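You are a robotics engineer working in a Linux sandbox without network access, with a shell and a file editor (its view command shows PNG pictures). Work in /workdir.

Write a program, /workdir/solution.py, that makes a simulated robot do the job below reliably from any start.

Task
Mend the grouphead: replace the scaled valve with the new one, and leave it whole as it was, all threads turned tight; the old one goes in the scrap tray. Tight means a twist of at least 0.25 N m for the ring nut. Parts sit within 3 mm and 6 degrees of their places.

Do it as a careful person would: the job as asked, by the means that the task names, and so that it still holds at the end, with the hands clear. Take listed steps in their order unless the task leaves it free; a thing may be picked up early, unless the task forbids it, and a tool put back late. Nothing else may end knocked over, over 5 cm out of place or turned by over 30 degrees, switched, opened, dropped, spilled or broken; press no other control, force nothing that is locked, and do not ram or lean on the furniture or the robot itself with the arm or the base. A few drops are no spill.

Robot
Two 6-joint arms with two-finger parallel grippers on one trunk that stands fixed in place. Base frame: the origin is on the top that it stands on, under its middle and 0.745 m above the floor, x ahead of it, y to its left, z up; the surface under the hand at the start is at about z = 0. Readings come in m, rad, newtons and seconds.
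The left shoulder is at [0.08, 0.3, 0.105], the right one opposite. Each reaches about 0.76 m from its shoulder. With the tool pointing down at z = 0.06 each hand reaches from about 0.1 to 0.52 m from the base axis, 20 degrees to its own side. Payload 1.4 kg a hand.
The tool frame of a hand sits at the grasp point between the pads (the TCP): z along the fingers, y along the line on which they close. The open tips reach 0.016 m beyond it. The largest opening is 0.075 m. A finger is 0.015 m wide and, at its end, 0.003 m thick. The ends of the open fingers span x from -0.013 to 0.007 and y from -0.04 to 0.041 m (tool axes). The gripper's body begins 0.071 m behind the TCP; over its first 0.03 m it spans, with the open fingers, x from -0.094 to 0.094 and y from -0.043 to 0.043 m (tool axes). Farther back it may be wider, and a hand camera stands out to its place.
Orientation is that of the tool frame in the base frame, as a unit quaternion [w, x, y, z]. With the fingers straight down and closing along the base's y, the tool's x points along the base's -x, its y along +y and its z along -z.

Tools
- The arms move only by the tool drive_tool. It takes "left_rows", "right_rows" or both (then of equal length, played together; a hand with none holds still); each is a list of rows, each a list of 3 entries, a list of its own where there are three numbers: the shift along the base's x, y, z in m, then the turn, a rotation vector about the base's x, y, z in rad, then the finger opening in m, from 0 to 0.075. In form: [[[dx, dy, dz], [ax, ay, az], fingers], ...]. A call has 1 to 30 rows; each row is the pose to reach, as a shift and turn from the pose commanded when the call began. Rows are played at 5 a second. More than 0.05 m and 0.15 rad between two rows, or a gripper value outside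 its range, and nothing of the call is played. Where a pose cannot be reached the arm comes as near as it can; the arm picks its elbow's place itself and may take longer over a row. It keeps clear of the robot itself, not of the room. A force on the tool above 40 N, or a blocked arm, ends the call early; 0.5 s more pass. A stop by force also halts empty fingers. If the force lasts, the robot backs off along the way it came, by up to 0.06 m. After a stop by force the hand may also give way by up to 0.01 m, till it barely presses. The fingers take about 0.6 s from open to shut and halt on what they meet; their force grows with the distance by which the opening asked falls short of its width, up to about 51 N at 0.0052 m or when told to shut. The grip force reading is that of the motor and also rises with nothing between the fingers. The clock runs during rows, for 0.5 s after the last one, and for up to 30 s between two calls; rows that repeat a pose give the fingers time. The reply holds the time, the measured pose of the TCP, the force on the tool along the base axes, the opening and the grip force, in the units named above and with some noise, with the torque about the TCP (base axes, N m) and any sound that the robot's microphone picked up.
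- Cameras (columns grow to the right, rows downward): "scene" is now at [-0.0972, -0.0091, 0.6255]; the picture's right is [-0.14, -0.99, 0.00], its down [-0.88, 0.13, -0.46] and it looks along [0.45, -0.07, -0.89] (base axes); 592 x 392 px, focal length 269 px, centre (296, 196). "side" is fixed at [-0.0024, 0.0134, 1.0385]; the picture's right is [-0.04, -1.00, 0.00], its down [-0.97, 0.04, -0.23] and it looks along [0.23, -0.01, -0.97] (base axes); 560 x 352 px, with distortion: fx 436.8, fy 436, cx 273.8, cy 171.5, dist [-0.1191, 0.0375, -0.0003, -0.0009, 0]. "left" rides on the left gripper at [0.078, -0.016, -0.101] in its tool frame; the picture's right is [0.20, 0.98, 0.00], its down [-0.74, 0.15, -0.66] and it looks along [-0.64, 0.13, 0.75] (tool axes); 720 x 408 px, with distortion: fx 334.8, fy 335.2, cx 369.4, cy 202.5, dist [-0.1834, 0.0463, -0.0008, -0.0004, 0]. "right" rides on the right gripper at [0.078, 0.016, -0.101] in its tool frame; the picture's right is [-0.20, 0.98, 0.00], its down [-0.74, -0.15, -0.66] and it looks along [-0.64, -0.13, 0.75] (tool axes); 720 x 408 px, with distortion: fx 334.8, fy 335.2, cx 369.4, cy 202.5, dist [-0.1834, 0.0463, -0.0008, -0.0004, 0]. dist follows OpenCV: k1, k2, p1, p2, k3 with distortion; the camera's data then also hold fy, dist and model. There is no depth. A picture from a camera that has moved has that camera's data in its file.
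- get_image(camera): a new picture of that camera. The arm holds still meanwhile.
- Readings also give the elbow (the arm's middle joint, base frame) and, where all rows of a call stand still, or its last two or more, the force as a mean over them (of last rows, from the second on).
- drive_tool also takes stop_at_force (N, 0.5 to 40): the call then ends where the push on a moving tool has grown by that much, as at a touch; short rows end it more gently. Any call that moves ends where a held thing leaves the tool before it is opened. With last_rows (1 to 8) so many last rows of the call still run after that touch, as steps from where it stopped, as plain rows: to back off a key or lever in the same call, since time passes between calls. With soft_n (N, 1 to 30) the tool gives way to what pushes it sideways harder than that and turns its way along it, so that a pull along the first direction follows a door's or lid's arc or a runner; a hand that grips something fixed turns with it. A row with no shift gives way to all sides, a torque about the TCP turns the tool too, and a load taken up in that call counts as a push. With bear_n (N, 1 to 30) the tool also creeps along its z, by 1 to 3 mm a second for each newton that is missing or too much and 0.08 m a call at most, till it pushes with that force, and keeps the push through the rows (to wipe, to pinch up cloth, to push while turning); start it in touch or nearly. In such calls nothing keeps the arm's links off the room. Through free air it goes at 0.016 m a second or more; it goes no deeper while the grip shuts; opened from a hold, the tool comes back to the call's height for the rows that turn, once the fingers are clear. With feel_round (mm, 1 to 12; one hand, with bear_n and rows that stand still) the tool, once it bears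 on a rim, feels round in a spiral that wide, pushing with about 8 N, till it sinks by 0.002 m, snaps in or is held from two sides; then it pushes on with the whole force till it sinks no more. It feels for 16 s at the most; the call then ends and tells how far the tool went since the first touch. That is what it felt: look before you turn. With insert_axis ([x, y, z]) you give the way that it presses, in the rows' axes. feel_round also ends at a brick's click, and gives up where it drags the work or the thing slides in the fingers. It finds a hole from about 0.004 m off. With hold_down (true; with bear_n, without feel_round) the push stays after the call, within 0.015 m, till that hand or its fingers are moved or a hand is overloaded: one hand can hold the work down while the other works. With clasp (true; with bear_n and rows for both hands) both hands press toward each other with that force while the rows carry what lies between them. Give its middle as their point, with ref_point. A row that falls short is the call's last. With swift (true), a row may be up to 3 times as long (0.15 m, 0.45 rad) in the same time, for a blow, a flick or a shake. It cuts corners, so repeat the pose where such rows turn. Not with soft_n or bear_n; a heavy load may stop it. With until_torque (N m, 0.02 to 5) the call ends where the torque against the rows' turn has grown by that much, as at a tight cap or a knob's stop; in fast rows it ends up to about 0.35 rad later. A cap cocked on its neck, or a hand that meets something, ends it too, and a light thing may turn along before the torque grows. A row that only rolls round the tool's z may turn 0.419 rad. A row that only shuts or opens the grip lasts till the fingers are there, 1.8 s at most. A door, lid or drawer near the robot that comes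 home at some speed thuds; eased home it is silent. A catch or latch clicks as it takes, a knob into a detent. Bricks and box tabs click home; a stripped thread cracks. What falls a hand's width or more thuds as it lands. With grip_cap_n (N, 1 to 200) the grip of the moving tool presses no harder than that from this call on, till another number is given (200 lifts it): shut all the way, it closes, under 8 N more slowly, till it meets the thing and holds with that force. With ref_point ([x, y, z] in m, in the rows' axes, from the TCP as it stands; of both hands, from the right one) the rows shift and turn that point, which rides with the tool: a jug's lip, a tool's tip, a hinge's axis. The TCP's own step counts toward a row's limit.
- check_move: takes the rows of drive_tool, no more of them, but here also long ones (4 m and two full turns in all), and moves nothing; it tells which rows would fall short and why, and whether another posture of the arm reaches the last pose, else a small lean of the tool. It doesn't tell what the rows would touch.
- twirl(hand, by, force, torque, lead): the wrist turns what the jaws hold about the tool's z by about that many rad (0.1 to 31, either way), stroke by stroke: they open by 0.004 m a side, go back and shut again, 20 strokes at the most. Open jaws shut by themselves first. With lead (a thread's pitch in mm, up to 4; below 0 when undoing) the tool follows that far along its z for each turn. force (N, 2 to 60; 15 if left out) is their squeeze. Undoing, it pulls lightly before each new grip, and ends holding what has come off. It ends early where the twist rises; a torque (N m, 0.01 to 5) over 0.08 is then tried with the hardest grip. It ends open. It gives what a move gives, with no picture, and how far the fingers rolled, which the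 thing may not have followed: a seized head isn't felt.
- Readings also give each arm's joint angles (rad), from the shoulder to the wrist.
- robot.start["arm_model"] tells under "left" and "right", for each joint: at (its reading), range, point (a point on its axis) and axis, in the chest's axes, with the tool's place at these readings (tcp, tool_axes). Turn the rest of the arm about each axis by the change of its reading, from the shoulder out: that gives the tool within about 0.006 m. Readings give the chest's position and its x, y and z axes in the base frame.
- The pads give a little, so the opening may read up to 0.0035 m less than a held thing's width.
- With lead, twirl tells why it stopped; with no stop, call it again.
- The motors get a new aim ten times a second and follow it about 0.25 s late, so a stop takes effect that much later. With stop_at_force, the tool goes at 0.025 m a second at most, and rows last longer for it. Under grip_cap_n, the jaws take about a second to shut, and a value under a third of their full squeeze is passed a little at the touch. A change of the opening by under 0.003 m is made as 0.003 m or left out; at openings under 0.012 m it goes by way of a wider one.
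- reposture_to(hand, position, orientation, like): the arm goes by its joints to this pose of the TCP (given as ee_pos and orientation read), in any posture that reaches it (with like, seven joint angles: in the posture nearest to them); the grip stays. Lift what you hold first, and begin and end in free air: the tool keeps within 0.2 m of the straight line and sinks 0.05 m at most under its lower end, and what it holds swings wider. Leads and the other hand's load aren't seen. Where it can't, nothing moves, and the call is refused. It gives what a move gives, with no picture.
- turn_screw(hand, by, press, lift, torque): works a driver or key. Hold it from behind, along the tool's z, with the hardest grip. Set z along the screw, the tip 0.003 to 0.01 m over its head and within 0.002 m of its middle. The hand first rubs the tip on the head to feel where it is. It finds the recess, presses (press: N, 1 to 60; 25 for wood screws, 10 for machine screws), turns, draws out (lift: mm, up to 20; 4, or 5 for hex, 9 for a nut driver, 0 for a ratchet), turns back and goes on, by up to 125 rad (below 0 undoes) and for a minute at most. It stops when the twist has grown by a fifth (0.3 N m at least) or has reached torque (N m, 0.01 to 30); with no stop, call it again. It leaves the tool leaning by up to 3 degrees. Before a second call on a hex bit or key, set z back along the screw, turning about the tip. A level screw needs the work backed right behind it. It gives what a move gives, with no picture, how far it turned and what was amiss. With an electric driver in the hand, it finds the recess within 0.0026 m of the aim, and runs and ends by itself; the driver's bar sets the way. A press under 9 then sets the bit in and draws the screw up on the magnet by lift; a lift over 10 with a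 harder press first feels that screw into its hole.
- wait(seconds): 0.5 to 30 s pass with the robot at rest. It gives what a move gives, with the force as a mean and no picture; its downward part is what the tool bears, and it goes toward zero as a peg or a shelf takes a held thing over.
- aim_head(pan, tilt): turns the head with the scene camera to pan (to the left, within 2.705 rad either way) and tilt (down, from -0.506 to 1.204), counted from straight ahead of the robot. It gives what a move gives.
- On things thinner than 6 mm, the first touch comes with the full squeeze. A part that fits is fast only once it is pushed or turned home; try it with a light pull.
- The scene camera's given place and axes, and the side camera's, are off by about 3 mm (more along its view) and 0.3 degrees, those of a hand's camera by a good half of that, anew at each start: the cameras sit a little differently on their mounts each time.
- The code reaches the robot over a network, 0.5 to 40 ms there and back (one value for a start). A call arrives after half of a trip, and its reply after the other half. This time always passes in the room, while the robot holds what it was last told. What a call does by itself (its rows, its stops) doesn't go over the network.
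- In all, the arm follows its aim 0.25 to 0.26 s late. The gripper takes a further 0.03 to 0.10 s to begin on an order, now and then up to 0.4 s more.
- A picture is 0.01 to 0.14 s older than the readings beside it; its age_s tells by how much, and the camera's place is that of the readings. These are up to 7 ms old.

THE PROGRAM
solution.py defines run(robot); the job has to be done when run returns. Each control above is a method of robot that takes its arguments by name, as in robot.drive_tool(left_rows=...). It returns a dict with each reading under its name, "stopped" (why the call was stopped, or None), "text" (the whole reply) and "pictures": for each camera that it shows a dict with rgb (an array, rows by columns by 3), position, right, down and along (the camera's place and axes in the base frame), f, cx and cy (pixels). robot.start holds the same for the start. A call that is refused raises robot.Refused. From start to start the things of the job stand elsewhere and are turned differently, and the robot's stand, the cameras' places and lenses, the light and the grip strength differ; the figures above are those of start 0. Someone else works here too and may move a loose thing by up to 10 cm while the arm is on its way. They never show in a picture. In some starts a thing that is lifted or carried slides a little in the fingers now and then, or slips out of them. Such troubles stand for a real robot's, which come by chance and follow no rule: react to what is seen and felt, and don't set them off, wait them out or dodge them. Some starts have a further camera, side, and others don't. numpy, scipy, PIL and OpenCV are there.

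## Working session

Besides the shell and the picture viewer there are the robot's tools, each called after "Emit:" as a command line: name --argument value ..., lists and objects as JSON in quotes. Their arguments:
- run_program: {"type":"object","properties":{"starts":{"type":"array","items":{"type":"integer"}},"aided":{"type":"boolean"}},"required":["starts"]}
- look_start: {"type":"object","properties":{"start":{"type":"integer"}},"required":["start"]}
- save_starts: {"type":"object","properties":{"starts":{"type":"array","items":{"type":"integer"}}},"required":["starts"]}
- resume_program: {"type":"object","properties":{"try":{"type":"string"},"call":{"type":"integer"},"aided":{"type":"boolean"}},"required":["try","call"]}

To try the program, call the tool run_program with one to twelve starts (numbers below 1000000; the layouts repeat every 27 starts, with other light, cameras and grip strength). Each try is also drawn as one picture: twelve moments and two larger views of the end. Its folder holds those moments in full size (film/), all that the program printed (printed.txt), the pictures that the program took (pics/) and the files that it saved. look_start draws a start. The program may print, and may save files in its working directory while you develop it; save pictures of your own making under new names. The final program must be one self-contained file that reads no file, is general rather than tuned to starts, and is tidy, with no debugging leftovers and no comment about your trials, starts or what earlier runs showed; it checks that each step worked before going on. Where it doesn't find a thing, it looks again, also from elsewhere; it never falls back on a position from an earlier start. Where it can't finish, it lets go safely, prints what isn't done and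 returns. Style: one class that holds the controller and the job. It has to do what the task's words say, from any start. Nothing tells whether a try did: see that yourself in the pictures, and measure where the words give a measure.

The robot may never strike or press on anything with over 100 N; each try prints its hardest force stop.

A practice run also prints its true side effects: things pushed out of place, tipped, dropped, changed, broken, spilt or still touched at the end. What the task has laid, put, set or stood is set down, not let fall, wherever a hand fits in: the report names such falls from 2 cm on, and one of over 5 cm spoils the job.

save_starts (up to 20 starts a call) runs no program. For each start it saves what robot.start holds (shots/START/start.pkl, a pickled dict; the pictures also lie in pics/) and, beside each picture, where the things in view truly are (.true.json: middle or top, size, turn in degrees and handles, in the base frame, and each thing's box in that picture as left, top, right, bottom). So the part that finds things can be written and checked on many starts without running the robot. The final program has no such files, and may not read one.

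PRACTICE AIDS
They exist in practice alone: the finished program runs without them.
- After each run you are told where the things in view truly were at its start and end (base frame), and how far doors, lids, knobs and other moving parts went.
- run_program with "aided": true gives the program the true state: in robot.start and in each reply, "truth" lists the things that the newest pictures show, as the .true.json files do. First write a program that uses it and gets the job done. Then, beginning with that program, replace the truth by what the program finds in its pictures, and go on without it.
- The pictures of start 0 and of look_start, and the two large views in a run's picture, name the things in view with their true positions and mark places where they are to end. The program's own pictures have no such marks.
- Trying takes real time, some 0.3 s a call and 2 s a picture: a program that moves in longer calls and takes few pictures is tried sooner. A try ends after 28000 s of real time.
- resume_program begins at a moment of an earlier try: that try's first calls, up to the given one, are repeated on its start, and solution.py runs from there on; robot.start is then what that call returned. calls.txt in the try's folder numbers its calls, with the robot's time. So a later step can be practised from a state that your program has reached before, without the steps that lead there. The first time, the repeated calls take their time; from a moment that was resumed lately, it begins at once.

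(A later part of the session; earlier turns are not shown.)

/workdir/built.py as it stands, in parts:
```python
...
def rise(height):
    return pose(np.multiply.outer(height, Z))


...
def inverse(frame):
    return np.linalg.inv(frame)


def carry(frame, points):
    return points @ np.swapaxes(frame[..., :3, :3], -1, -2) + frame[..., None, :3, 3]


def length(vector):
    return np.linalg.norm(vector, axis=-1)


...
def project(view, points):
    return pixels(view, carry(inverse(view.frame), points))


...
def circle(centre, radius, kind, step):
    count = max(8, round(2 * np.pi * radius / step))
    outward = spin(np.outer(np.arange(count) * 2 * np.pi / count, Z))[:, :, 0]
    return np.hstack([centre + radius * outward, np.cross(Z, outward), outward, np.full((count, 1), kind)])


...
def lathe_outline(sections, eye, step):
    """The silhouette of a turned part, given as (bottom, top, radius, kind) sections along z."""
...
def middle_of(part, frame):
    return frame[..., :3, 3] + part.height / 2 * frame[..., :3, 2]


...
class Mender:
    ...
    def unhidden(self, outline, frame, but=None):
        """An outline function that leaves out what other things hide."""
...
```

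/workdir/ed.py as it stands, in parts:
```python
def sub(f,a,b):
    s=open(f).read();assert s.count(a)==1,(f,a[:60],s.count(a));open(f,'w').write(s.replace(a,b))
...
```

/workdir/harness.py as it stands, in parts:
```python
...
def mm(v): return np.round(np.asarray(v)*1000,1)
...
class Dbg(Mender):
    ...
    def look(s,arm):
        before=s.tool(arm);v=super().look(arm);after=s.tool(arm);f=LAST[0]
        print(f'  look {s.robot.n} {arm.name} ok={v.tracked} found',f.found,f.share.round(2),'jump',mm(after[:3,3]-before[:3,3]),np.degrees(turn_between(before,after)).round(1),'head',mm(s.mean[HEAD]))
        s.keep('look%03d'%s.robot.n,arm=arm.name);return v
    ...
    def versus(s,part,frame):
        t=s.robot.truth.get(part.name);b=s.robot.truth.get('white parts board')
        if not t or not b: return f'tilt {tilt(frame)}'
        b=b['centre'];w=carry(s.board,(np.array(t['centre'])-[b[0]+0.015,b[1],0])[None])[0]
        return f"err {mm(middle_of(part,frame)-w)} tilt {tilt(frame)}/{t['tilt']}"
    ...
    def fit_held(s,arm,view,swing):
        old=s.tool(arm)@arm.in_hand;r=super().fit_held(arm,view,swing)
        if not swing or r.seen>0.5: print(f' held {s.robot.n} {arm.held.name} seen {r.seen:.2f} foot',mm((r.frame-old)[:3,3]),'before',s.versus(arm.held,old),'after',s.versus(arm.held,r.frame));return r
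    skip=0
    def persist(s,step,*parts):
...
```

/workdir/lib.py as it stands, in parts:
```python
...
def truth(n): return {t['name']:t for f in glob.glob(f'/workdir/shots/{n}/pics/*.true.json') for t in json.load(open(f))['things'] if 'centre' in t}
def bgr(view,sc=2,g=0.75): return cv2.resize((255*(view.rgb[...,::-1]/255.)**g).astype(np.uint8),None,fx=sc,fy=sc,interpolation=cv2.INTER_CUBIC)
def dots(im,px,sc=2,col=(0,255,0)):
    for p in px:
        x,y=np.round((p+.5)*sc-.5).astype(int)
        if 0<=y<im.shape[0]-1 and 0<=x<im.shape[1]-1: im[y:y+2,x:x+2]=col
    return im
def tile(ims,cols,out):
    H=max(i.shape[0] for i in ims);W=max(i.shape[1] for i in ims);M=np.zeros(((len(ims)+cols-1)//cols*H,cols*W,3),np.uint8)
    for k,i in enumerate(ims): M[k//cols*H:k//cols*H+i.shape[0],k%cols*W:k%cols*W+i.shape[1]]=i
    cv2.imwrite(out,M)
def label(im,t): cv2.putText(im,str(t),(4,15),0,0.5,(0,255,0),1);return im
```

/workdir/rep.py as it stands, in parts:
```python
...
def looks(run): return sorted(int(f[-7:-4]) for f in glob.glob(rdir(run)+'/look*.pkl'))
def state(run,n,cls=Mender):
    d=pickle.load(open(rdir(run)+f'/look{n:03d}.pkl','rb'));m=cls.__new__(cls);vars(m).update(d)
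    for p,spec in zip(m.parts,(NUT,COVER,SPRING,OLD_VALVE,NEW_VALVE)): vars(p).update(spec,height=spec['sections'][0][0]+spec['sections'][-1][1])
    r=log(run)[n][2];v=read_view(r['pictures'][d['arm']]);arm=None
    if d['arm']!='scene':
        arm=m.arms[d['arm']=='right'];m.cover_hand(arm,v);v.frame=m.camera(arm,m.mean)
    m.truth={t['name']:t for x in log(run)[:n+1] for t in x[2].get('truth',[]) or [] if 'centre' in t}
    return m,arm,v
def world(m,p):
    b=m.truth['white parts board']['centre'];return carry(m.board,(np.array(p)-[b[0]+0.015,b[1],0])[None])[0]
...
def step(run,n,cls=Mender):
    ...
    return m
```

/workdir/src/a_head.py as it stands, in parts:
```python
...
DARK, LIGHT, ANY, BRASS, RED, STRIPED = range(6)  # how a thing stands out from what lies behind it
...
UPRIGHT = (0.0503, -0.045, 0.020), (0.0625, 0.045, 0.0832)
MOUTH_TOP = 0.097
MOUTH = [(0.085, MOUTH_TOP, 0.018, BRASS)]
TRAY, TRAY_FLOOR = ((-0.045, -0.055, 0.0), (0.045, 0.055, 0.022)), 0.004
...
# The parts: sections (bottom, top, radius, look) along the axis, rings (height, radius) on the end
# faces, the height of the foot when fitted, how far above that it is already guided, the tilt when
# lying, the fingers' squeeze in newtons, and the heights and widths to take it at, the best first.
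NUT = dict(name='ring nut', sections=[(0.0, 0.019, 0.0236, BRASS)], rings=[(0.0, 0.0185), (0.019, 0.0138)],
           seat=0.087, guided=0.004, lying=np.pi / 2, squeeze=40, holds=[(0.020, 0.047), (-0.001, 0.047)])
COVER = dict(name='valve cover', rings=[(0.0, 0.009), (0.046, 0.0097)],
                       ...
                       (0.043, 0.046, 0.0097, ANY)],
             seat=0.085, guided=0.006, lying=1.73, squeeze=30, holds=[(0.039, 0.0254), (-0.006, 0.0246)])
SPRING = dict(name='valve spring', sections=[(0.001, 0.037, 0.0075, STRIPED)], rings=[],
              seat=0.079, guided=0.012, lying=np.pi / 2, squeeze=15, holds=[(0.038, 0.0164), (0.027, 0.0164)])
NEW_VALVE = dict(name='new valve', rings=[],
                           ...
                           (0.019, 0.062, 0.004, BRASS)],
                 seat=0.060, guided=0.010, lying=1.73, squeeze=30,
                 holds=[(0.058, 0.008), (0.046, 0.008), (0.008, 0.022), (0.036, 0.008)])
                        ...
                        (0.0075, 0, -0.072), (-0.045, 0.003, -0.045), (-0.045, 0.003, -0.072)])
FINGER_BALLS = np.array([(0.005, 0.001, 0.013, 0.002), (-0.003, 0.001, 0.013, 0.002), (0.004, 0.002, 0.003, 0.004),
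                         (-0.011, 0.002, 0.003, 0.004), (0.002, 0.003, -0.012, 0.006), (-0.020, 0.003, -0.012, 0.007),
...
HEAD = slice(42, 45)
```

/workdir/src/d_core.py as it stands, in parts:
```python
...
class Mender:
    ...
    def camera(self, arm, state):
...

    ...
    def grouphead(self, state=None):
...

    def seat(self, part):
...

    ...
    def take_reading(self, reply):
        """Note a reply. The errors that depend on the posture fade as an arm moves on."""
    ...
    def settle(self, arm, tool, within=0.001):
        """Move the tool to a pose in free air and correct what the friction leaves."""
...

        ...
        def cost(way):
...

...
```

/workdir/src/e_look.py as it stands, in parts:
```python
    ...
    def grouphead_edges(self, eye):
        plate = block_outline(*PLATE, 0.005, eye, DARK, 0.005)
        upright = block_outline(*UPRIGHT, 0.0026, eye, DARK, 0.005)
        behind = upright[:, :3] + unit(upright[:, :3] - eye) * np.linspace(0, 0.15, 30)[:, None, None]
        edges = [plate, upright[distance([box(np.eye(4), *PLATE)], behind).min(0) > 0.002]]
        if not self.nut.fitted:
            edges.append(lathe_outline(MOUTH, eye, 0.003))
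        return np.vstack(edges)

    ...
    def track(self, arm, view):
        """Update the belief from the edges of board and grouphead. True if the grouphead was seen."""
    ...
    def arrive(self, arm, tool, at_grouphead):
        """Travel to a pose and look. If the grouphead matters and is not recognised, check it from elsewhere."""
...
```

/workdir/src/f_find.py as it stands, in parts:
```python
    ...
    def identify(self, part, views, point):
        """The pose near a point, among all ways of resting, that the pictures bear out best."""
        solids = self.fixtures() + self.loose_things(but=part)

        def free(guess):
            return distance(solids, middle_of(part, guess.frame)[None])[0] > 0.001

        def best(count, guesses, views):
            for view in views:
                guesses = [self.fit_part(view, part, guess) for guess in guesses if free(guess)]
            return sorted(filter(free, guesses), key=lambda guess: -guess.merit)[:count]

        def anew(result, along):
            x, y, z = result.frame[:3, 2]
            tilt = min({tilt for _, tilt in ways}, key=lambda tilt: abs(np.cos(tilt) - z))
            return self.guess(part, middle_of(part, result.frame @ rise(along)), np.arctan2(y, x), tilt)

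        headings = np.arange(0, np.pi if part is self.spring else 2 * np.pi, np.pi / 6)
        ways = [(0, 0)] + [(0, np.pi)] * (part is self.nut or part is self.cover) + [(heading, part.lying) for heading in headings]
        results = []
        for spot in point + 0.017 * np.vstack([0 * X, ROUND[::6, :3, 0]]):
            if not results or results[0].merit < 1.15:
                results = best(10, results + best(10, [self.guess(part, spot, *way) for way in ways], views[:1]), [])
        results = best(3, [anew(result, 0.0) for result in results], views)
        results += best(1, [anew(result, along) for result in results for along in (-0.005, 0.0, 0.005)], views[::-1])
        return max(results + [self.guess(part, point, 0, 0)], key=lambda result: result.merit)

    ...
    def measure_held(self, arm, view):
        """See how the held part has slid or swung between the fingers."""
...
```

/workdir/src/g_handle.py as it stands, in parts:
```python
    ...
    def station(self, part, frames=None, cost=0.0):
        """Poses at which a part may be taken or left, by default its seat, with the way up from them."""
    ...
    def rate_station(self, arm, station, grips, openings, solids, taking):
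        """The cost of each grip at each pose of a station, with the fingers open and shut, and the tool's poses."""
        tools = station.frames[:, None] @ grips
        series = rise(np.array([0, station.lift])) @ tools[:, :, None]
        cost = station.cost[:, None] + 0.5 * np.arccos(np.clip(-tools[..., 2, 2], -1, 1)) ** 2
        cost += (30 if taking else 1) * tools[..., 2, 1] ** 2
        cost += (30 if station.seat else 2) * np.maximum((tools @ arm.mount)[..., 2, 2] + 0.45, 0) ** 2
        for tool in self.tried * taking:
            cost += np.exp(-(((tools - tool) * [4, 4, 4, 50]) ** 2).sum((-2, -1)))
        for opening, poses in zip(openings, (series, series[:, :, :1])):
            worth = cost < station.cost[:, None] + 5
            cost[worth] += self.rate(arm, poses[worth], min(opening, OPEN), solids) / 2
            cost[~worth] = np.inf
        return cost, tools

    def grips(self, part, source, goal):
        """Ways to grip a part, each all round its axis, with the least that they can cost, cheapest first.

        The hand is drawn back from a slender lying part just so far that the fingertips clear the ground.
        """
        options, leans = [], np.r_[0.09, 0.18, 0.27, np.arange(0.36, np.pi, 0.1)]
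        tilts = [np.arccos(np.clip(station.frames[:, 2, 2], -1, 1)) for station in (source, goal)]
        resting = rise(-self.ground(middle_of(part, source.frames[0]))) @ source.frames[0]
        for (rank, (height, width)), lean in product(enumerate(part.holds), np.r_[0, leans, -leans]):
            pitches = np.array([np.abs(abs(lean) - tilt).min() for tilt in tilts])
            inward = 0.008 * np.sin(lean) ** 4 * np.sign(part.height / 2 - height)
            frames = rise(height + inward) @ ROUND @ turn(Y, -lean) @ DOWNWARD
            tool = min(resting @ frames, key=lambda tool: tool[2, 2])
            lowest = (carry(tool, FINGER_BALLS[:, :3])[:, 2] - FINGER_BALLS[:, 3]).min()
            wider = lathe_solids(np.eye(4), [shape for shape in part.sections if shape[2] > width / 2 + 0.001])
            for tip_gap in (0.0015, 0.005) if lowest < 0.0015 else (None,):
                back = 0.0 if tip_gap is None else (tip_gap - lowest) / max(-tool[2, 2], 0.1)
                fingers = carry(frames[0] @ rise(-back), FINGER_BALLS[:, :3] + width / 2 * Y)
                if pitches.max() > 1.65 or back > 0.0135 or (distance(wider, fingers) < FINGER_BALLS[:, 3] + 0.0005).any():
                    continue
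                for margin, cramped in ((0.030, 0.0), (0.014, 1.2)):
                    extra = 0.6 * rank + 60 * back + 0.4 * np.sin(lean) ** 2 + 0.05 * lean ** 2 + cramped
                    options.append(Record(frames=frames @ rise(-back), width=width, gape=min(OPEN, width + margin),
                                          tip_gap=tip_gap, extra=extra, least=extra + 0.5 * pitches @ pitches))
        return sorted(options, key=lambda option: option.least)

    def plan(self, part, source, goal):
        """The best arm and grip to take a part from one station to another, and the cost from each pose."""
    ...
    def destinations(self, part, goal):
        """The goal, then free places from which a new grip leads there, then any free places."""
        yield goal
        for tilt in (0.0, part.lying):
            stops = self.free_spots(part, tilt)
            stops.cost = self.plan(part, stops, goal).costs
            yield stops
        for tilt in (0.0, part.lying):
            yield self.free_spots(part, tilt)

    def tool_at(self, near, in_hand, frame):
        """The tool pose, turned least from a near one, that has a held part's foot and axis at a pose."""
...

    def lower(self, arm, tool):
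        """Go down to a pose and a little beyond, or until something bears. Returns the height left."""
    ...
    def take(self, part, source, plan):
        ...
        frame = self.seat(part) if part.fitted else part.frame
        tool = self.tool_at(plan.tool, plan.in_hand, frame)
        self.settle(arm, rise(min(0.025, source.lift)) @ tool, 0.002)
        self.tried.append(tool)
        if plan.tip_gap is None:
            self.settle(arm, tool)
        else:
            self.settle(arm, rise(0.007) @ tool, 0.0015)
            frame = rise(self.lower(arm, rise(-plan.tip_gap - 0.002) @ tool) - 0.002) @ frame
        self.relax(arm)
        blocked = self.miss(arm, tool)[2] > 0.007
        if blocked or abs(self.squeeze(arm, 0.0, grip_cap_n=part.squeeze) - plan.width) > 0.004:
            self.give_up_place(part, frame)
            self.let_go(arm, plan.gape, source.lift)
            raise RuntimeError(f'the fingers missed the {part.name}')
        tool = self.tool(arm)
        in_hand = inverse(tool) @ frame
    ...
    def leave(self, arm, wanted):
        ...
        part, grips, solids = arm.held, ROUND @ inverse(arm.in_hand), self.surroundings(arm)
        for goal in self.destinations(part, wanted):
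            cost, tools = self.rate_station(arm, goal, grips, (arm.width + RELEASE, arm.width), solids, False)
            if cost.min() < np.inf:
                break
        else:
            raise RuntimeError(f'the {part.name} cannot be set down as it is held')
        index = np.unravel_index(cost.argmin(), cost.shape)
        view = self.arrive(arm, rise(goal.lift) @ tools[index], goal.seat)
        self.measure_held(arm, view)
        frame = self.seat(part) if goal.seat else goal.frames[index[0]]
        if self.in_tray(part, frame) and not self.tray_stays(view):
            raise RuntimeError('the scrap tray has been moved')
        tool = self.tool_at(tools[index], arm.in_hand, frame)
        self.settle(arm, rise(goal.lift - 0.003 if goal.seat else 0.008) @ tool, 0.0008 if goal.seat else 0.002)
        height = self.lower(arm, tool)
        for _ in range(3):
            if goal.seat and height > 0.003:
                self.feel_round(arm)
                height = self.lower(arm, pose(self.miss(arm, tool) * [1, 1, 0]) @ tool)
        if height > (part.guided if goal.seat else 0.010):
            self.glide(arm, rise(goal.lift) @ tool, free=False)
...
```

```bash
cd /workdir; for s in 21 26 24; do echo "### $s"; grep -E 'TRIAL|RESULT|Mishap|lower|held|Error|!!' runs/023_start$s/dbg.txt | cut -c1-170; done; cat runs/023_start24/dbg.txt | cut -c1-200 | head -40
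```

```text
### 21
TRIAL cap 1 h 0.06 cost 0.7473429973883741 right 1 ([0.38, -0.194, 0.009], 99)
 lower 25 None n=2 miss [-0.2 -0.4  4.2] F [4.3, -0.3, 7.3]
RESULT lifted ([0.38, -0.196, 0.08], 99) (0.0078, 34.3)
RESULT waited ([0.38, -0.196, 0.08], 99) (0.0078, 34.8)
RESULT firm ([0.38, -0.196, 0.08], 99) (0.0078, 33.6)
 held 32 new valve seen 0.63 foot [-1.3  0.2 -2.2] before err [ 0.9 -0.   3.1] tilt 99/99 after err [-0.5  0.2  1.6] tilt 98/99
RESULT in hand [-56.8  -0.    2.2] 98
 held 34 new valve seen 0.53 foot [ 0.2  0.1 -0.4] before err [1.  0.8 0.4] tilt 99/99 after err [1.2 0.9 0.1] tilt 98/99
 lower 37 new valve n=2 miss [-0.2 -2.9  1. ] F [2.1, -0.4, 6.3]
RESULT left ([0.415, -0.189, 0.009], 99)
TRIAL cap 2 h 0.062 cost 0.7442446559641405 right 1 ([0.415, -0.189, 0.009], 99)
 lower 53 None n=2 miss [-1.4 -0.1  3.9] F [2.8, -0.5, 6.8]
RESULT lifted ([0.417, -0.189, 0.081], 98) (0.0078, 41.0)
RESULT waited ([0.417, -0.189, 0.081], 98) (0.0078, 41.0)
RESULT firm ([0.417, -0.189, 0.081], 98) (0.0078, 41.5)
 held 60 new valve seen 0.77 foot [-0.7  0.4 -1.2] before err [ 0.6 -0.2  3. ] tilt 98/98 after err [-0.2  0.2  2. ] tilt 98/98
RESULT in hand [-60.3   0.4   2.1] 98
 held 62 new valve seen 0.65 foot [ 0.1 -0.1 -0.4] before err [0.2 1.  1.1] tilt 99/100 after err [0.2 0.9 0.9] tilt 99/100
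 lower 66 new valve n=2 miss [0.8 1.  0.8] F [-2.3, -1.2, 5.1]
RESULT left ([0.416, -0.183, 0.009], 99)
TRIAL cap 4 h 0.064 cost 0.7496436594491696 right 1 ([0.416, -0.183, 0.009], 99)
 lower 83 None n=3 miss [-0.4  0.2  3.2] F [3.2, 1.0, 6.5]
RESULT lifted ([0.417, -0.183, 0.079], 98) (0.008, 21.6)
RESULT waited ([0.417, -0.183, 0.08], 98) (0.008, 21.4)
RESULT firm ([0.417, -0.183, 0.08], 98) (0.0076, 42.5)
 held 90 new valve seen 0.65 foot [-0.7 -0.1 -2.5] before err [1.  0.6 3. ] tilt 99/98 after err [0.1 0.5 1.4] tilt 97/98
RESULT in hand [-61.8  -0.1   3.1] 97
 held 92 new valve seen 0.61 foot [-0.4 -0.2  0.2] before err [1.3 1.1 0.7] tilt 99/100 after err [0.9 1.  0.8] tilt 99/100
 lower 96 new valve n=2 miss [ 0.1 -0.9  0.6] F [2.6, 0.8, 5.4]
RESULT left ([0.414, -0.187, 0.009], 99)
### 26
TRIAL cap 2 h 0.058 cost 0.830223192160623 right -1 ([0.251, -0.321, 0.009], 99)
 lower 27 None n=2 miss [ 0.1 -0.   4. ] F [0.3, 1.9, 10.6]
RESULT lifted ([0.251, -0.321, 0.082], 99) (0.0084, 3.2)
RESULT waited ([0.251, -0.321, 0.082], 99) (0.0084, 2.7)
RESULT firm ([0.251, -0.321, 0.082], 99) (0.0077, 36.9)
 held 34 new valve seen 0.73 foot [-0.1 -0.5 -1.4] before err [ 0.1 -0.3  2.6] tilt 98/99 after err [ 0.1 -0.7  1.9] tilt 97/99
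RESULT in hand [59.4 -0.1  3.7] 97
 held 36 new valve seen 0.76 foot [ 0.  -0.1 -0.2] before err [-0.8 -0.1  0.9] tilt 99/101 after err [-0.8 -0.2  0.8] tilt 99/101
 lower 39 new valve n=2 miss [0.2 0.4 1.5] F [-1.6, -0.3, 10.7]
RESULT left ([0.207, -0.291, 0.009], 99)
TRIAL cap 1 h 0.063 cost 0.690962786163368 right -1 ([0.207, -0.291, 0.009], 99)
 lower 57 None n=2 miss [0.5 0.3 3.6] F [2.2, -0.8, 8.4]
RESULT lifted ([0.217, -0.29, 0.058], 45) (0.0084, 3.7)
RESULT waited ([0.217, -0.29, 0.059], 45) (0.0084, 3.6)
RESULT firm ([0.217, -0.29, 0.059], 45) (0.0077, 37.3)
 held 64 new valve seen 0.25 foot [ 1.7  0.7 -5.1] before err [-8.4 -0.9 25. ] tilt 98/45 after err [-6.5 -0.1 21.8] tilt 94/45
    try: m.measure_held(arm,v)
  File "built", line 1206, in measure_held
    result = max((self.fit_held(arm, view, swing) for swing in np.arange(-1.65, 1.7, 0.14)), key=lambda fit: fit.merit)
    result = max((self.fit_held(arm, view, swing) for swing in np.arange(-1.65, 1.7, 0.14)), key=lambda fit: fit.merit)
AttributeError: 'NoneType' object has no attribute 'merit'
### 24
TRIAL cap 1 h 0.056 cost inf left 1 ([0.36, -0.067, 0.021], 99)
   !! 22 drive_tool ['stops so far: 1, the hardest at 40 N', 'stopped in row 8 (left hand): the force on the tool passed its limit at 40 N (the readings are from after th
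Mishap the left arm was stopped on its way: stopped in row 8 (left hand): the force on the tool passed its limit at 40 N (the readings are from after the stop); the comma
   !! 23 drive_tool ['stops so far: 1, the hardest at 40 N']
TRIAL cap 3 h 0.061 cost inf left 1 ([0.36, -0.067, 0.021], 99)
   !! 24 reposture_to ['stops so far: 1, the hardest at 40 N']
   !! 25 drive_tool ['stops so far: 2, the hardest at 40 N', 'stopped in row 4 (left hand): the force on the tool passed its limit at 40 N (the readings are from after th
Mishap the left arm was stopped on its way: stopped in row 4 (left hand): the force on the tool passed its limit at 40 N (the readings are from after the stop); the comma
   !! 26 drive_tool ['stops so far: 2, the hardest at 40 N']
TRIAL cap 2 h 0.064 cost inf left 1 ([0.36, -0.067, 0.021], 99)
   !! 27 reposture_to ['stops so far: 2, the hardest at 40 N']
   !! 28 drive_tool ['stops so far: 3, the hardest at 40 N', 'stopped in row 5 (left hand): the force on the tool passed its limit at 40 N (the readings are from after th
Mishap the left arm was stopped on its way: stopped in row 5 (left hand): the force on the tool passed its limit at 40 N (the readings are from after the stop); the comma
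    raise RuntimeError(f'the {arm.name} arm was stopped on its way: {self.reading["stopped"]}')
RuntimeError: the left arm was stopped on its way: stopped in row 5 (left hand): the force on the tool passed its limit at 40 N (the readings are from after the stop); th
    except RuntimeError as e: print('Mishap',e,T());m.back_off()
    raise RuntimeError(f'the {arm.name} arm does not reach')
RuntimeError: the left arm does not reach
  look 5 left ok=True found [79. 62.] [1.   0.94] jump [-5.  4. -1.] [0.2 1.2 1.1] head [ 0.3 -0.3  2.9]
  look 7 left ok=True found [48. 38.] [0.83 0.95] jump [-0.2  0.7  1. ] [-0.  -0.  -0.2] head [ 0.3 -0.1  1.1]
  look 10 right ok=True found [93. 91.] [0.94 1.  ] jump [  8.4 -20.3  -9. ] [-6.4  1.7  2.4] head [-0.   0.1  1.3]
  look 12 right ok=True found [45. 45.] [0.59 0.88] jump [0.7 3.3 2.4] [-0.2 -0.4  0.3] head [ 0.2 -0.1  1.3]
  look 17 right ok=True found [57. 41.] [0.93 0.95] jump [0.4 2.1 0.4] [ 0.1 -0.2 -0. ] head [ 0.3 -0.3  2.9]
  look 19 right ok=True found [52. 26.] [1.   0.93] jump [0.1 0.9 0.6] [-0.1  0.1  0.4] head [-0.  -0.1  2.2]
 near 19 new valve [350. -76.  25.] merit 1.32 [356.5 -66.5  20.8] err [ 1.2 -1.3 -0.2] tilt 99/99 21s
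TRIAL cap 1 h 0.056 cost inf left 1 ([0.36, -0.067, 0.021], 99)
   !! 22 drive_tool ['stops so far: 1, the hardest at 40 N', 'stopped in row 8 (left hand): the force on the tool passed its limit at 40 N (the readings are from after the stop); the commanded pose is
Mishap the left arm was stopped on its way: stopped in row 8 (left hand): the force on the tool passed its limit at 40 N (the readings are from after the stop); the commanded pose is now the measured 
   !! 23 drive_tool ['stops so far: 1, the hardest at 40 N']
TRIAL cap 3 h 0.061 cost inf left 1 ([0.36, -0.067, 0.021], 99)
   !! 24 reposture_to ['stops so far: 1, the hardest at 40 N']
   !! 25 drive_tool ['stops so far: 2, the hardest at 40 N', 'stopped in row 4 (left hand): the force on the tool passed its limit at 40 N (the readings are from after the stop); the commanded pose is
Mishap the left arm was stopped on its way: stopped in row 4 (left hand): the force on the tool passed its limit at 40 N (the readings are from after the stop); the commanded pose is now the measured 
   !! 26 drive_tool ['stops so far: 2, the hardest at 40 N']
TRIAL cap 2 h 0.064 cost inf left 1 ([0.36, -0.067, 0.021], 99)
   !! 27 reposture_to ['stops so far: 2, the hardest at 40 N']
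   !! 28 drive_tool ['stops so far: 3, the hardest at 40 N', 'stopped in row 5 (left hand): the force on the tool passed its limit at 40 N (the readings are from after the stop); the commanded pose is
Mishap the left arm was stopped on its way: stopped in row 5 (left hand): the force on the tool passed its limit at 40 N (the readings are from after the stop); the commanded pose is now the measured 
CRASH Traceback (most recent call last):
  File "solution.py", line 20, in go
    m.take(p,src,Record(arm=arm,tool=tool,in_hand=inverse(tool)@f,width=0.008,gape=0.03,tip_gap=0.0015))
    ~~~~~~^^^^^^^^^^^^^^^^^^^^^^^^^^^^^^^^^^^^^^^^^^^^^^^^^^^^^^^^^^^^^^^^^^^^^^^^^^^^^^^^^^^^^^^^^^^^^^
  File "built", line 1351, in take
    view = self.arrive(arm, rise(source.lift) @ plan.tool, source.seat)
  File "built", line 980, in arrive
    self.travel(arm, tool)
    ~~~~~~~~~~~^^^^^^^^^^^
  File "built", line 781, in travel
    raise RuntimeError(f'the {arm.name} arm was stopped on its way: {self.reading["stopped"]}')
RuntimeError: the left arm was stopped on its way: stopped in row 5 (left hand): the force on the tool passed its limit at 40 N (the readings are from after the stop); the commanded pose is now the me

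During handling of the above exception, another exception occurred:

Traceback (most recent call last):
  File "/workdir/harness.py", line 86, in guard
    try: f()
         ~^^
  File "solution.py", line 30, in go
```

View /workdir/runs/023_start24/film.png

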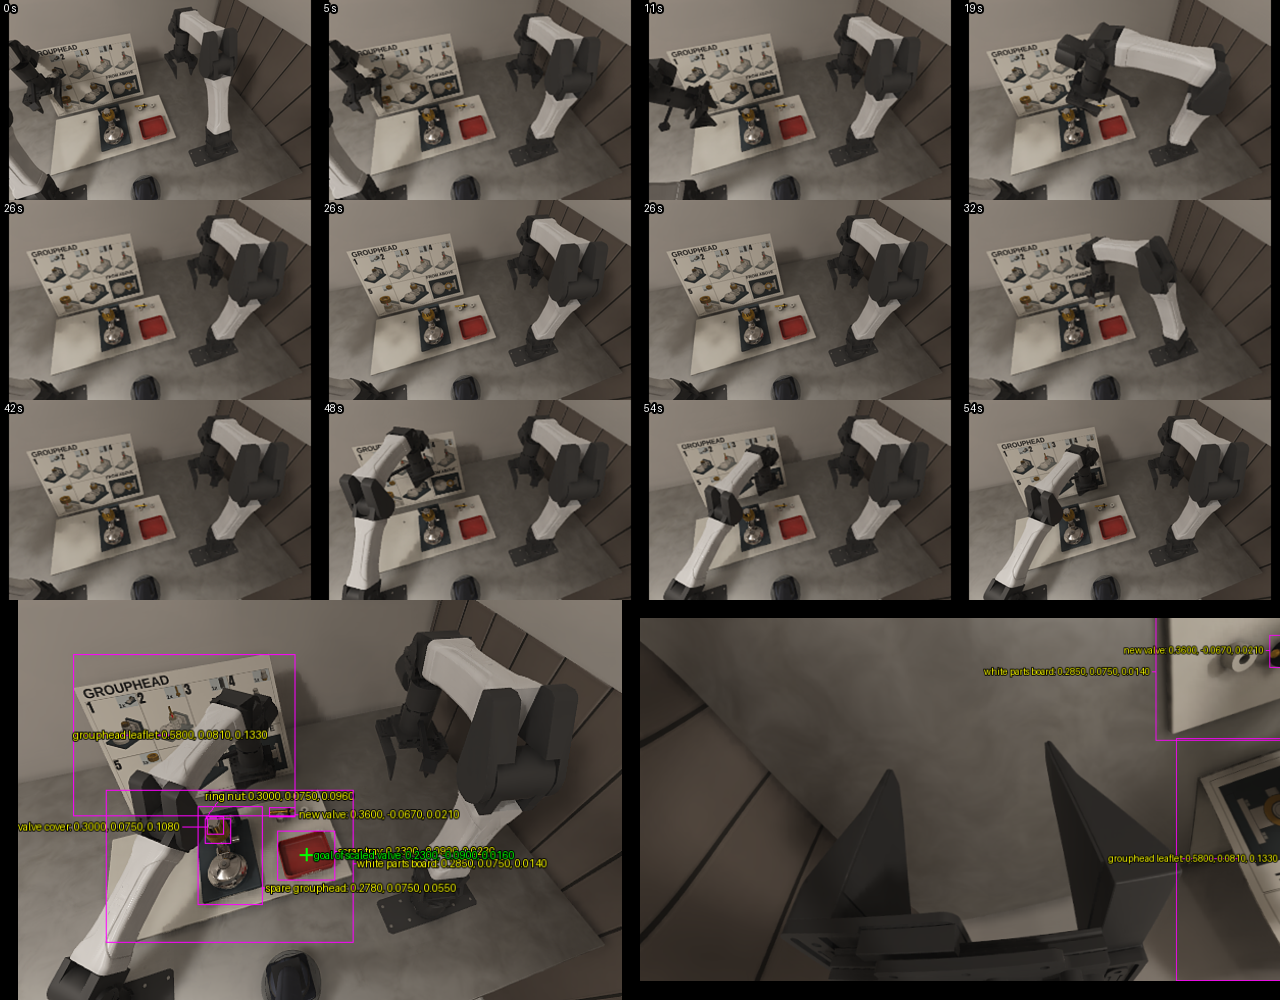

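```bash
cd /workdir; for s in 29 48 52 53; do echo "### $s"; sed -n '/put_in new valve/,/put_in valve spring/p' runs/022_start$s/dbg.txt | grep -E '  look|held|plan.*cost|Mishap' | tail -9 | cut -c1-150; done
```

```text
### 29
   !! 243 drive_tool ['stopped in row 3 (right hand): the held thing left the tool; the commanded pose is now the measured one']
Mishap: the new valve slipped out of the fingers
  look 249 right ok=False found [21.  0.] [1. 0.] jump [-0.2 -0.4 -0.2] [-0.1  0.2 -0.4] head [0.  0.1 1.6]
  look 252 right ok=False found [30. 10.] [1.   0.71] jump [1.5 1.  1.2] [ 0.3 -0.4  0. ] head [ 0.  -0.1  1.3]
 plan new valve: right cost 3.24 lean 57 pitch 41 gape 0.044 inhand [45.2  0.  42.2] 1.7s
  look 254 right ok=False found [20.  0.] [0.95 0.  ] jump [-0.1  0.4  0.3] [ 0.1  0.1 -0.1] head [ 0.  -0.1  1.3]
  look 268 right ok=True found [11. 43.] [0.69 0.66] jump [-0.1 -1.  -3.4] [-0.7 -0.  -0. ] head [ 0.1 -0.1  3.6]
 held 268 new valve seen 0.83 foot [-1.1 -0.8  0. ] before err [1.4 1.  0.5] tilt 1/3 after err [0.9 0.8 0.5] tilt 3/3
  look 288 right ok=True found [ 9. 30.] [0.64 0.68] jump [-5.5  1.6 -2. ] [-0.6 -0.2  1.3] head [-3.8  3.1 -3.6]
### 48
  look 219 left ok=True found [52. 73.] [1.   0.78] jump [ 1.  -0.5  0.8] [-0.1 -0.4  0.1] head [ 0.  -0.1 -0.6]
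  look 222 left ok=True found [70. 50.] [1.   0.98] jump [0.9 0.3 0.8] [-0.  -0.3  0.2] head [0.4 0.  1.2]
 plan new valve: left cost 3.37 lean 64 pitch 33 gape 0.044 inhand [-47.4  -0.   35.7] 3.5s
  look 225 left ok=True found [43. 47.] [1.   0.94] jump [ 1.   0.1 -0.4] [-0.1  0.   0.2] head [ 0.3 -0.3  3. ]
  look 233 left ok=True found [63. 61.] [0.75 0.98] jump [ 0.4  1.3 -0.9] [-0.2  0.   0.4] head [ 0.3 -0.4 -1.2]
 held 233 new valve seen 0.70 foot [0.7 1.  0.1] before err [ 1.1 -0.9  0.5] tilt 1/1 after err [ 1.4 -0.2  0.6] tilt 1/1
  look 248 left ok=True found [45. 93.] [0.69 0.94] jump [-0.8 -0.4 -0.6] [ 0.  -0.  -0.1] head [ 0.4 -0.5 -0.7]
  look 250 left ok=True found [ 72. 109.] [0.99 0.88] jump [-0.9 -1.3  0.4] [ 0.2 -0.1 -0.5] head [ 0.3  0.2 -1.1]
  look 252 left ok=True found [81. 71.] [1.  0.8] jump [0.2 0.8 1.3] [ 0.  -0.2  0.2] head [ 0.1  0.5 -0.7]
### 52
 held 246 new valve seen 0.74 foot [0.5 0.9 0.1] before err [2.5 0.8 6.2] tilt 1/1 after err [2.6 1.2 6.3] tilt 1/1
Mishap: the new valve does not go down
  look 267 right ok=True found [ 2. 31.] [0.4  0.67] jump [ 0.7 -1.3  0.1] [-0.3 -0.3 -0.1] head [  3.7   2.3 -37.5]
 held 267 new valve seen 0.71 foot [-1.6 -3.7  0.6] before err [6.4 5.6 5.5] tilt 1/13 after err [5.8 3.9 6. ] tilt 4/13
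Mishap: the new valve does not go down
 plan new valve: left cost 1.63 lean 0 pitch 0 gape 0.044 inhand [ 0.  0. 58.] 0.7s
 plan new valve: right cost 5.27 lean 57 pitch 42 gape 0.044 inhand [45.2  0.  42.2] 15.1s
  look 295 right ok=False found [30.  0.] [0.97 0.  ] jump [ 2.4 -0.6  0.7] [-0.  -0.6 -0.1] head [  3.7   2.4 -37.3]
 held 295 new valve seen 0.66 foot [ 0.8 -1.1  3.5] before err [-2.3  0.1 -6.1] tilt 99/111 after err [-1.7 -0.6 -4.6] tilt 103/111
### 53
 plan new valve: left cost 0.87 lean 10 pitch 10 gape 0.044 inhand [10.4  0.  57.1] 2.8s
 plan new valve: right cost 4.08 lean 64 pitch 35 gape 0.044 inhand [-47.4  -0.   35.7] 31.7s
  look 178 right ok=True found [21. 17.] [0.55 0.94] jump [ 0.9 -1.4 -2.2] [-0.4  0.   0. ] head [ 0.5 -0.  -2.4]
 held 178 new valve seen 0.69 foot [-0.2  0.2 -0.5] before err [3.5 3.2 5.2] tilt 99/99 after err [3.3 3.4 4.8] tilt 99/99
 plan new valve: left cost 3.61 lean 57 pitch 42 gape 0.044 inhand [45.2  0.  42.2] 6.9s
  look 189 left ok=True found [41. 59.] [0.91 0.98] jump [ 1.3  3.  -2.5] [0.4 0.2 0.5] head [ 1.  -0.5  1.1]
  look 203 left ok=True found [36. 35.] [1.   0.56] jump [-1.5 -1.1 -0.1] [ 0.3 -0.2 -0.6] head [ 0.8 -0.6 -0.3]
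 held 203 new valve seen 0.86 foot [-0.2  0.9 -0.7] before err [ 2.4 -3.7  0.6] tilt 1/0 after err [ 2.4 -2.8 -0.1] tilt 1/0
  look 218 left ok=True found [25. 29.] [0.96 0.58] jump [ 0.2  0.4 -0.2] [ 0.3 -0.3 -0.1] head [ 0.7 -0.7  0.1]
```

```bash
cd /workdir; grep -E '  look (210|225|246)' runs/022_start52/dbg.txt | cut -c1-150; cat > t.py <<'E'
from rep import *
ims=[]
for run,n in (((22,52),225),((22,52),246),((22,29),268),((22,29),288),((22,53),203),((22,53),218)):
    m,arm,v=state(run,n);im=bgr(v,3)
    H=m.grouphead();e=m.unhidden(m.grouphead_edges,H)((inverse(H)@v.frame)[:3,3]);dots(im,project(v,carry(H,e[:,:3])),3)
    e=m.unhidden(m.board_edges,m.board)((inverse(m.board)@v.frame)[:3,3]);dots(im,project(v,carry(m.board,e[:,:3])),3,(0,0,255))
    ims.append(label(im[:330,660:1560].copy(),(run,n)))
tile(ims,2,'tmp/a.png')
E
python t.py
```

```text
  look 210 right ok=False found [29.  0.] [0.94 0.  ] jump [2.1 0.7 1.3] [ 0.1 -0.7 -0.2] head [-0.4 -0.2 -1.8]
  look 225 right ok=True found [ 6. 29.] [0.67 0.69] jump [ 2.5 -3.5 -0.3] [-0.3  0.1 -0.7] head [  1.2   0.9 -19.9]
  look 246 right ok=True found [ 2. 34.] [0.67 0.76] jump [ 1.  -0.7  0. ] [-0.1 -0.1 -0.2] head [  1.7   1.5 -21.2]
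```

View /workdir/tmp/a.png

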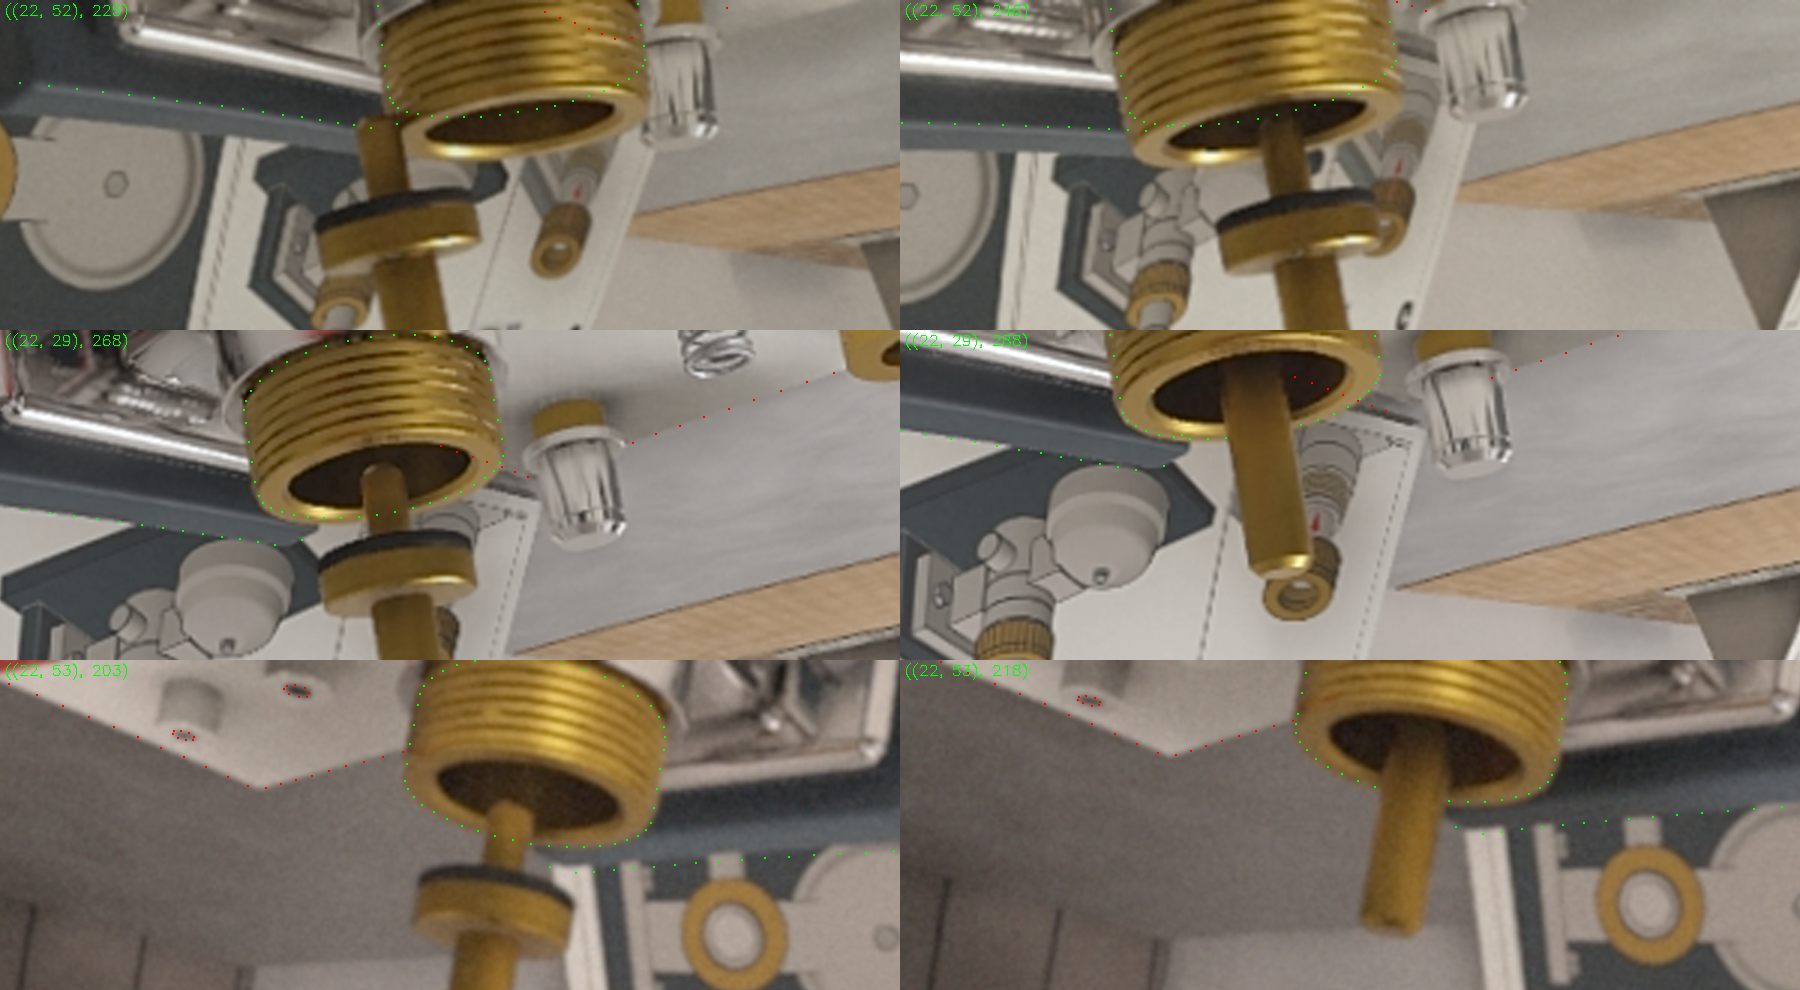

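```bash
cd /workdir; cat > t.py <<'E'
from ed import *
A='src/a_head.py';G='src/g_handle.py';F='src/f_find.py';D='src/d_core.py';H='src/h_job.py';E='src/e_look.py'
sub(A,"MOUTH_TOP = 0.097\n","MOUTH_TOP, BORE = 0.097, 0.0128\n")
sub(E,"edges.append(lathe_outline(MOUTH, eye, 0.003))","edges += [lathe_outline(MOUTH, eye, 0.003), circle(MOUTH_TOP * Z, BORE, DARK, 0.003)]")
sub(A,"[(0.005, 0.001, 0.013, 0.002), (-0.003, 0.001, 0.013, 0.002),","[(0.005, 0.001, 0.0142, 0.002), (-0.003, 0.001, 0.0142, 0.002),")
sub(A,"guided=0.004, lying=np.pi / 2","guided=0.004, rests=(0, np.pi / 2)")
sub(A,"guided=0.006, lying=1.73","guided=0.006, rests=(0, 1.73)")
sub(A,"guided=0.012, lying=np.pi / 2","guided=0.012, rests=(0, np.pi / 2)")
sub(A,"guided=0.010, lying=1.73","guided=0.010, rests=(1.73, 0)")
sub(A,"""already guided, the tilt when
# lying, the fingers' squeeze in newtons, and the heights and widths to take it at, the best first.""","""already guided, the fingers'
# squeeze in newtons and, the best first, the tilts at which it rests and the heights and widths to take it at.""")
sub(F,"[(heading, part.lying) for heading in headings]","list(product(headings, [max(part.rests)]))")
s=open(G).read().replace("for tilt in (0.0, part.lying):","for tilt in part.rests:");open(G,'w').write(s)
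sub(G,"""        cost += (30 if station.seat else 2) * np.maximum((tools @ arm.mount)[..., 2, 2] + 0.45, 0) ** 2
        for tool in self.tried * taking:
            cost += np.exp(-(((tools - tool) * [4, 4, 4, 50]) ** 2).sum((-2, -1)))
""","")
sub(G,"""            cost[~worth] = np.inf
""","""            cost[~worth] = np.inf
        cost += (6 if station.seat else 2) * np.maximum((tools @ arm.mount)[..., 2, 2] + 0.45, 0) ** 2
        for tool in self.tried * taking:
            cost += np.exp(-(((tools - tool) * [4, 4, 4, 50]) ** 2).sum((-2, -1)))
""")
sub(G,'''with the fingers open and shut, and the tool's poses."""
''','''with the fingers open and shut, and the tool's poses.

        It is less where the hand is upright, where its camera looks down, and for a grip not yet tried in this step.
        """
''')
sub(G,"back > 0.0135 or","back > 0.015 + (tip_gap or 0) or")
sub(G,"""        view = self.arrive(arm, rise(goal.lift) @ tools[index], goal.seat)
        self.measure_held(arm, view)
""","""        tool = tools[index]
        view = self.arrive(arm, rise(goal.lift + 0.008 * length(tool[:2, 2])) @ tool, goal.seat)
        self.measure_held(arm, view)
        if goal.seat:
            self.settle(arm, rise(goal.lift) @ self.tool_at(tool, arm.in_hand, self.seat(part)), 0.003)
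            self.measure_held(arm, self.look(arm))
""")
sub(G,"tool = self.tool_at(tools[index], arm.in_hand, frame)","tool = self.tool_at(tool, arm.in_hand, frame)")
sub(G,"frame = rise(self.lower(arm, rise(-plan.tip_gap - 0.002) @ tool) - 0.002) @ frame","frame = rise(self.lower(arm, rise(-plan.tip_gap - 0.002) @ tool) - 0.003) @ frame")
sub('harness.py',"'after',s.versus(arm.held,r.frame));return r","'after',s.versus(arm.held,r.frame))\n        return r")
E
python t.py; cat > t.py <<'E'
from rep import *
import lib
ims=[]
def again(run,n):
    ns=looks(run);p=ns[ns.index(n)-1]
    m,arm,v=state(run,n);m0=state(run,p)[0]
    # prior: belief of the previous look, faded
    m.mean,m.cov=m0.mean.copy(),m0.cov.copy()
    for a,a0 in zip(m.arms,m0.arms): a.joints=a0.joints
    m.take_reading(m.reading)
    v.frame=m.camera(arm,m.mean);ok=m.track(arm,v);v.frame=m.camera(arm,m.mean)
    return m,arm,v,ok
for run,n in (((22,52),225),((22,29),268),((22,29),288),((22,53),203),((22,48),233),((22,47),254)):
    m,arm,v,ok=again(run,n);im=bgr(v,3);print(run,n,ok,LAST[0].found,LAST[0].count,mm(m.mean[HEAD]),arm.held and mm(middle_of(arm.held,m.tool(arm)@arm.in_hand)-world(m,m.truth[arm.held.name]['centre'])))
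    H=m.grouphead();e=m.unhidden(m.grouphead_edges,H)((inverse(H)@v.frame)[:3,3]);dots(im,project(v,carry(H,e[:,:3])),3)
    c=project(v,carry(H,np.array([[0,0,.097]])))[0]*3;x,y=int(c[0])-300,max(0,int(c[1])-165)
    ims.append(label(im[y:y+330,x:x+600].copy(),(run,n)))
tile(ims,3,'tmp/a.png')
E
python t.py
```

```text
(22, 52) 225 False [ 5. 41.] [ 9 69] [-0.4 -0.2 -1.8] [0.4 5.5 8. ]
(22, 29) 268 True [11. 70.] [16 88] [0.3 0.1 4.7] [1.5 1.3 0.1]
(22, 29) 288 True [ 7. 44.] [13 68] [0.2 0.1 2.9] None
(22, 53) 203 True [36. 55.] [36 85] [ 0.8 -0.5 -0.8] [ 2.6 -3.8  0.6]
(22, 48) 233 True [63. 61.] [84 64] [ 0.3 -0.4 -1.2] [ 1.1 -0.9  0.5]
(22, 47) 254 True [77. 80.] [ 77 101] [ 0.   0.7 -4.7] [1.8 0.3 1.7]
```

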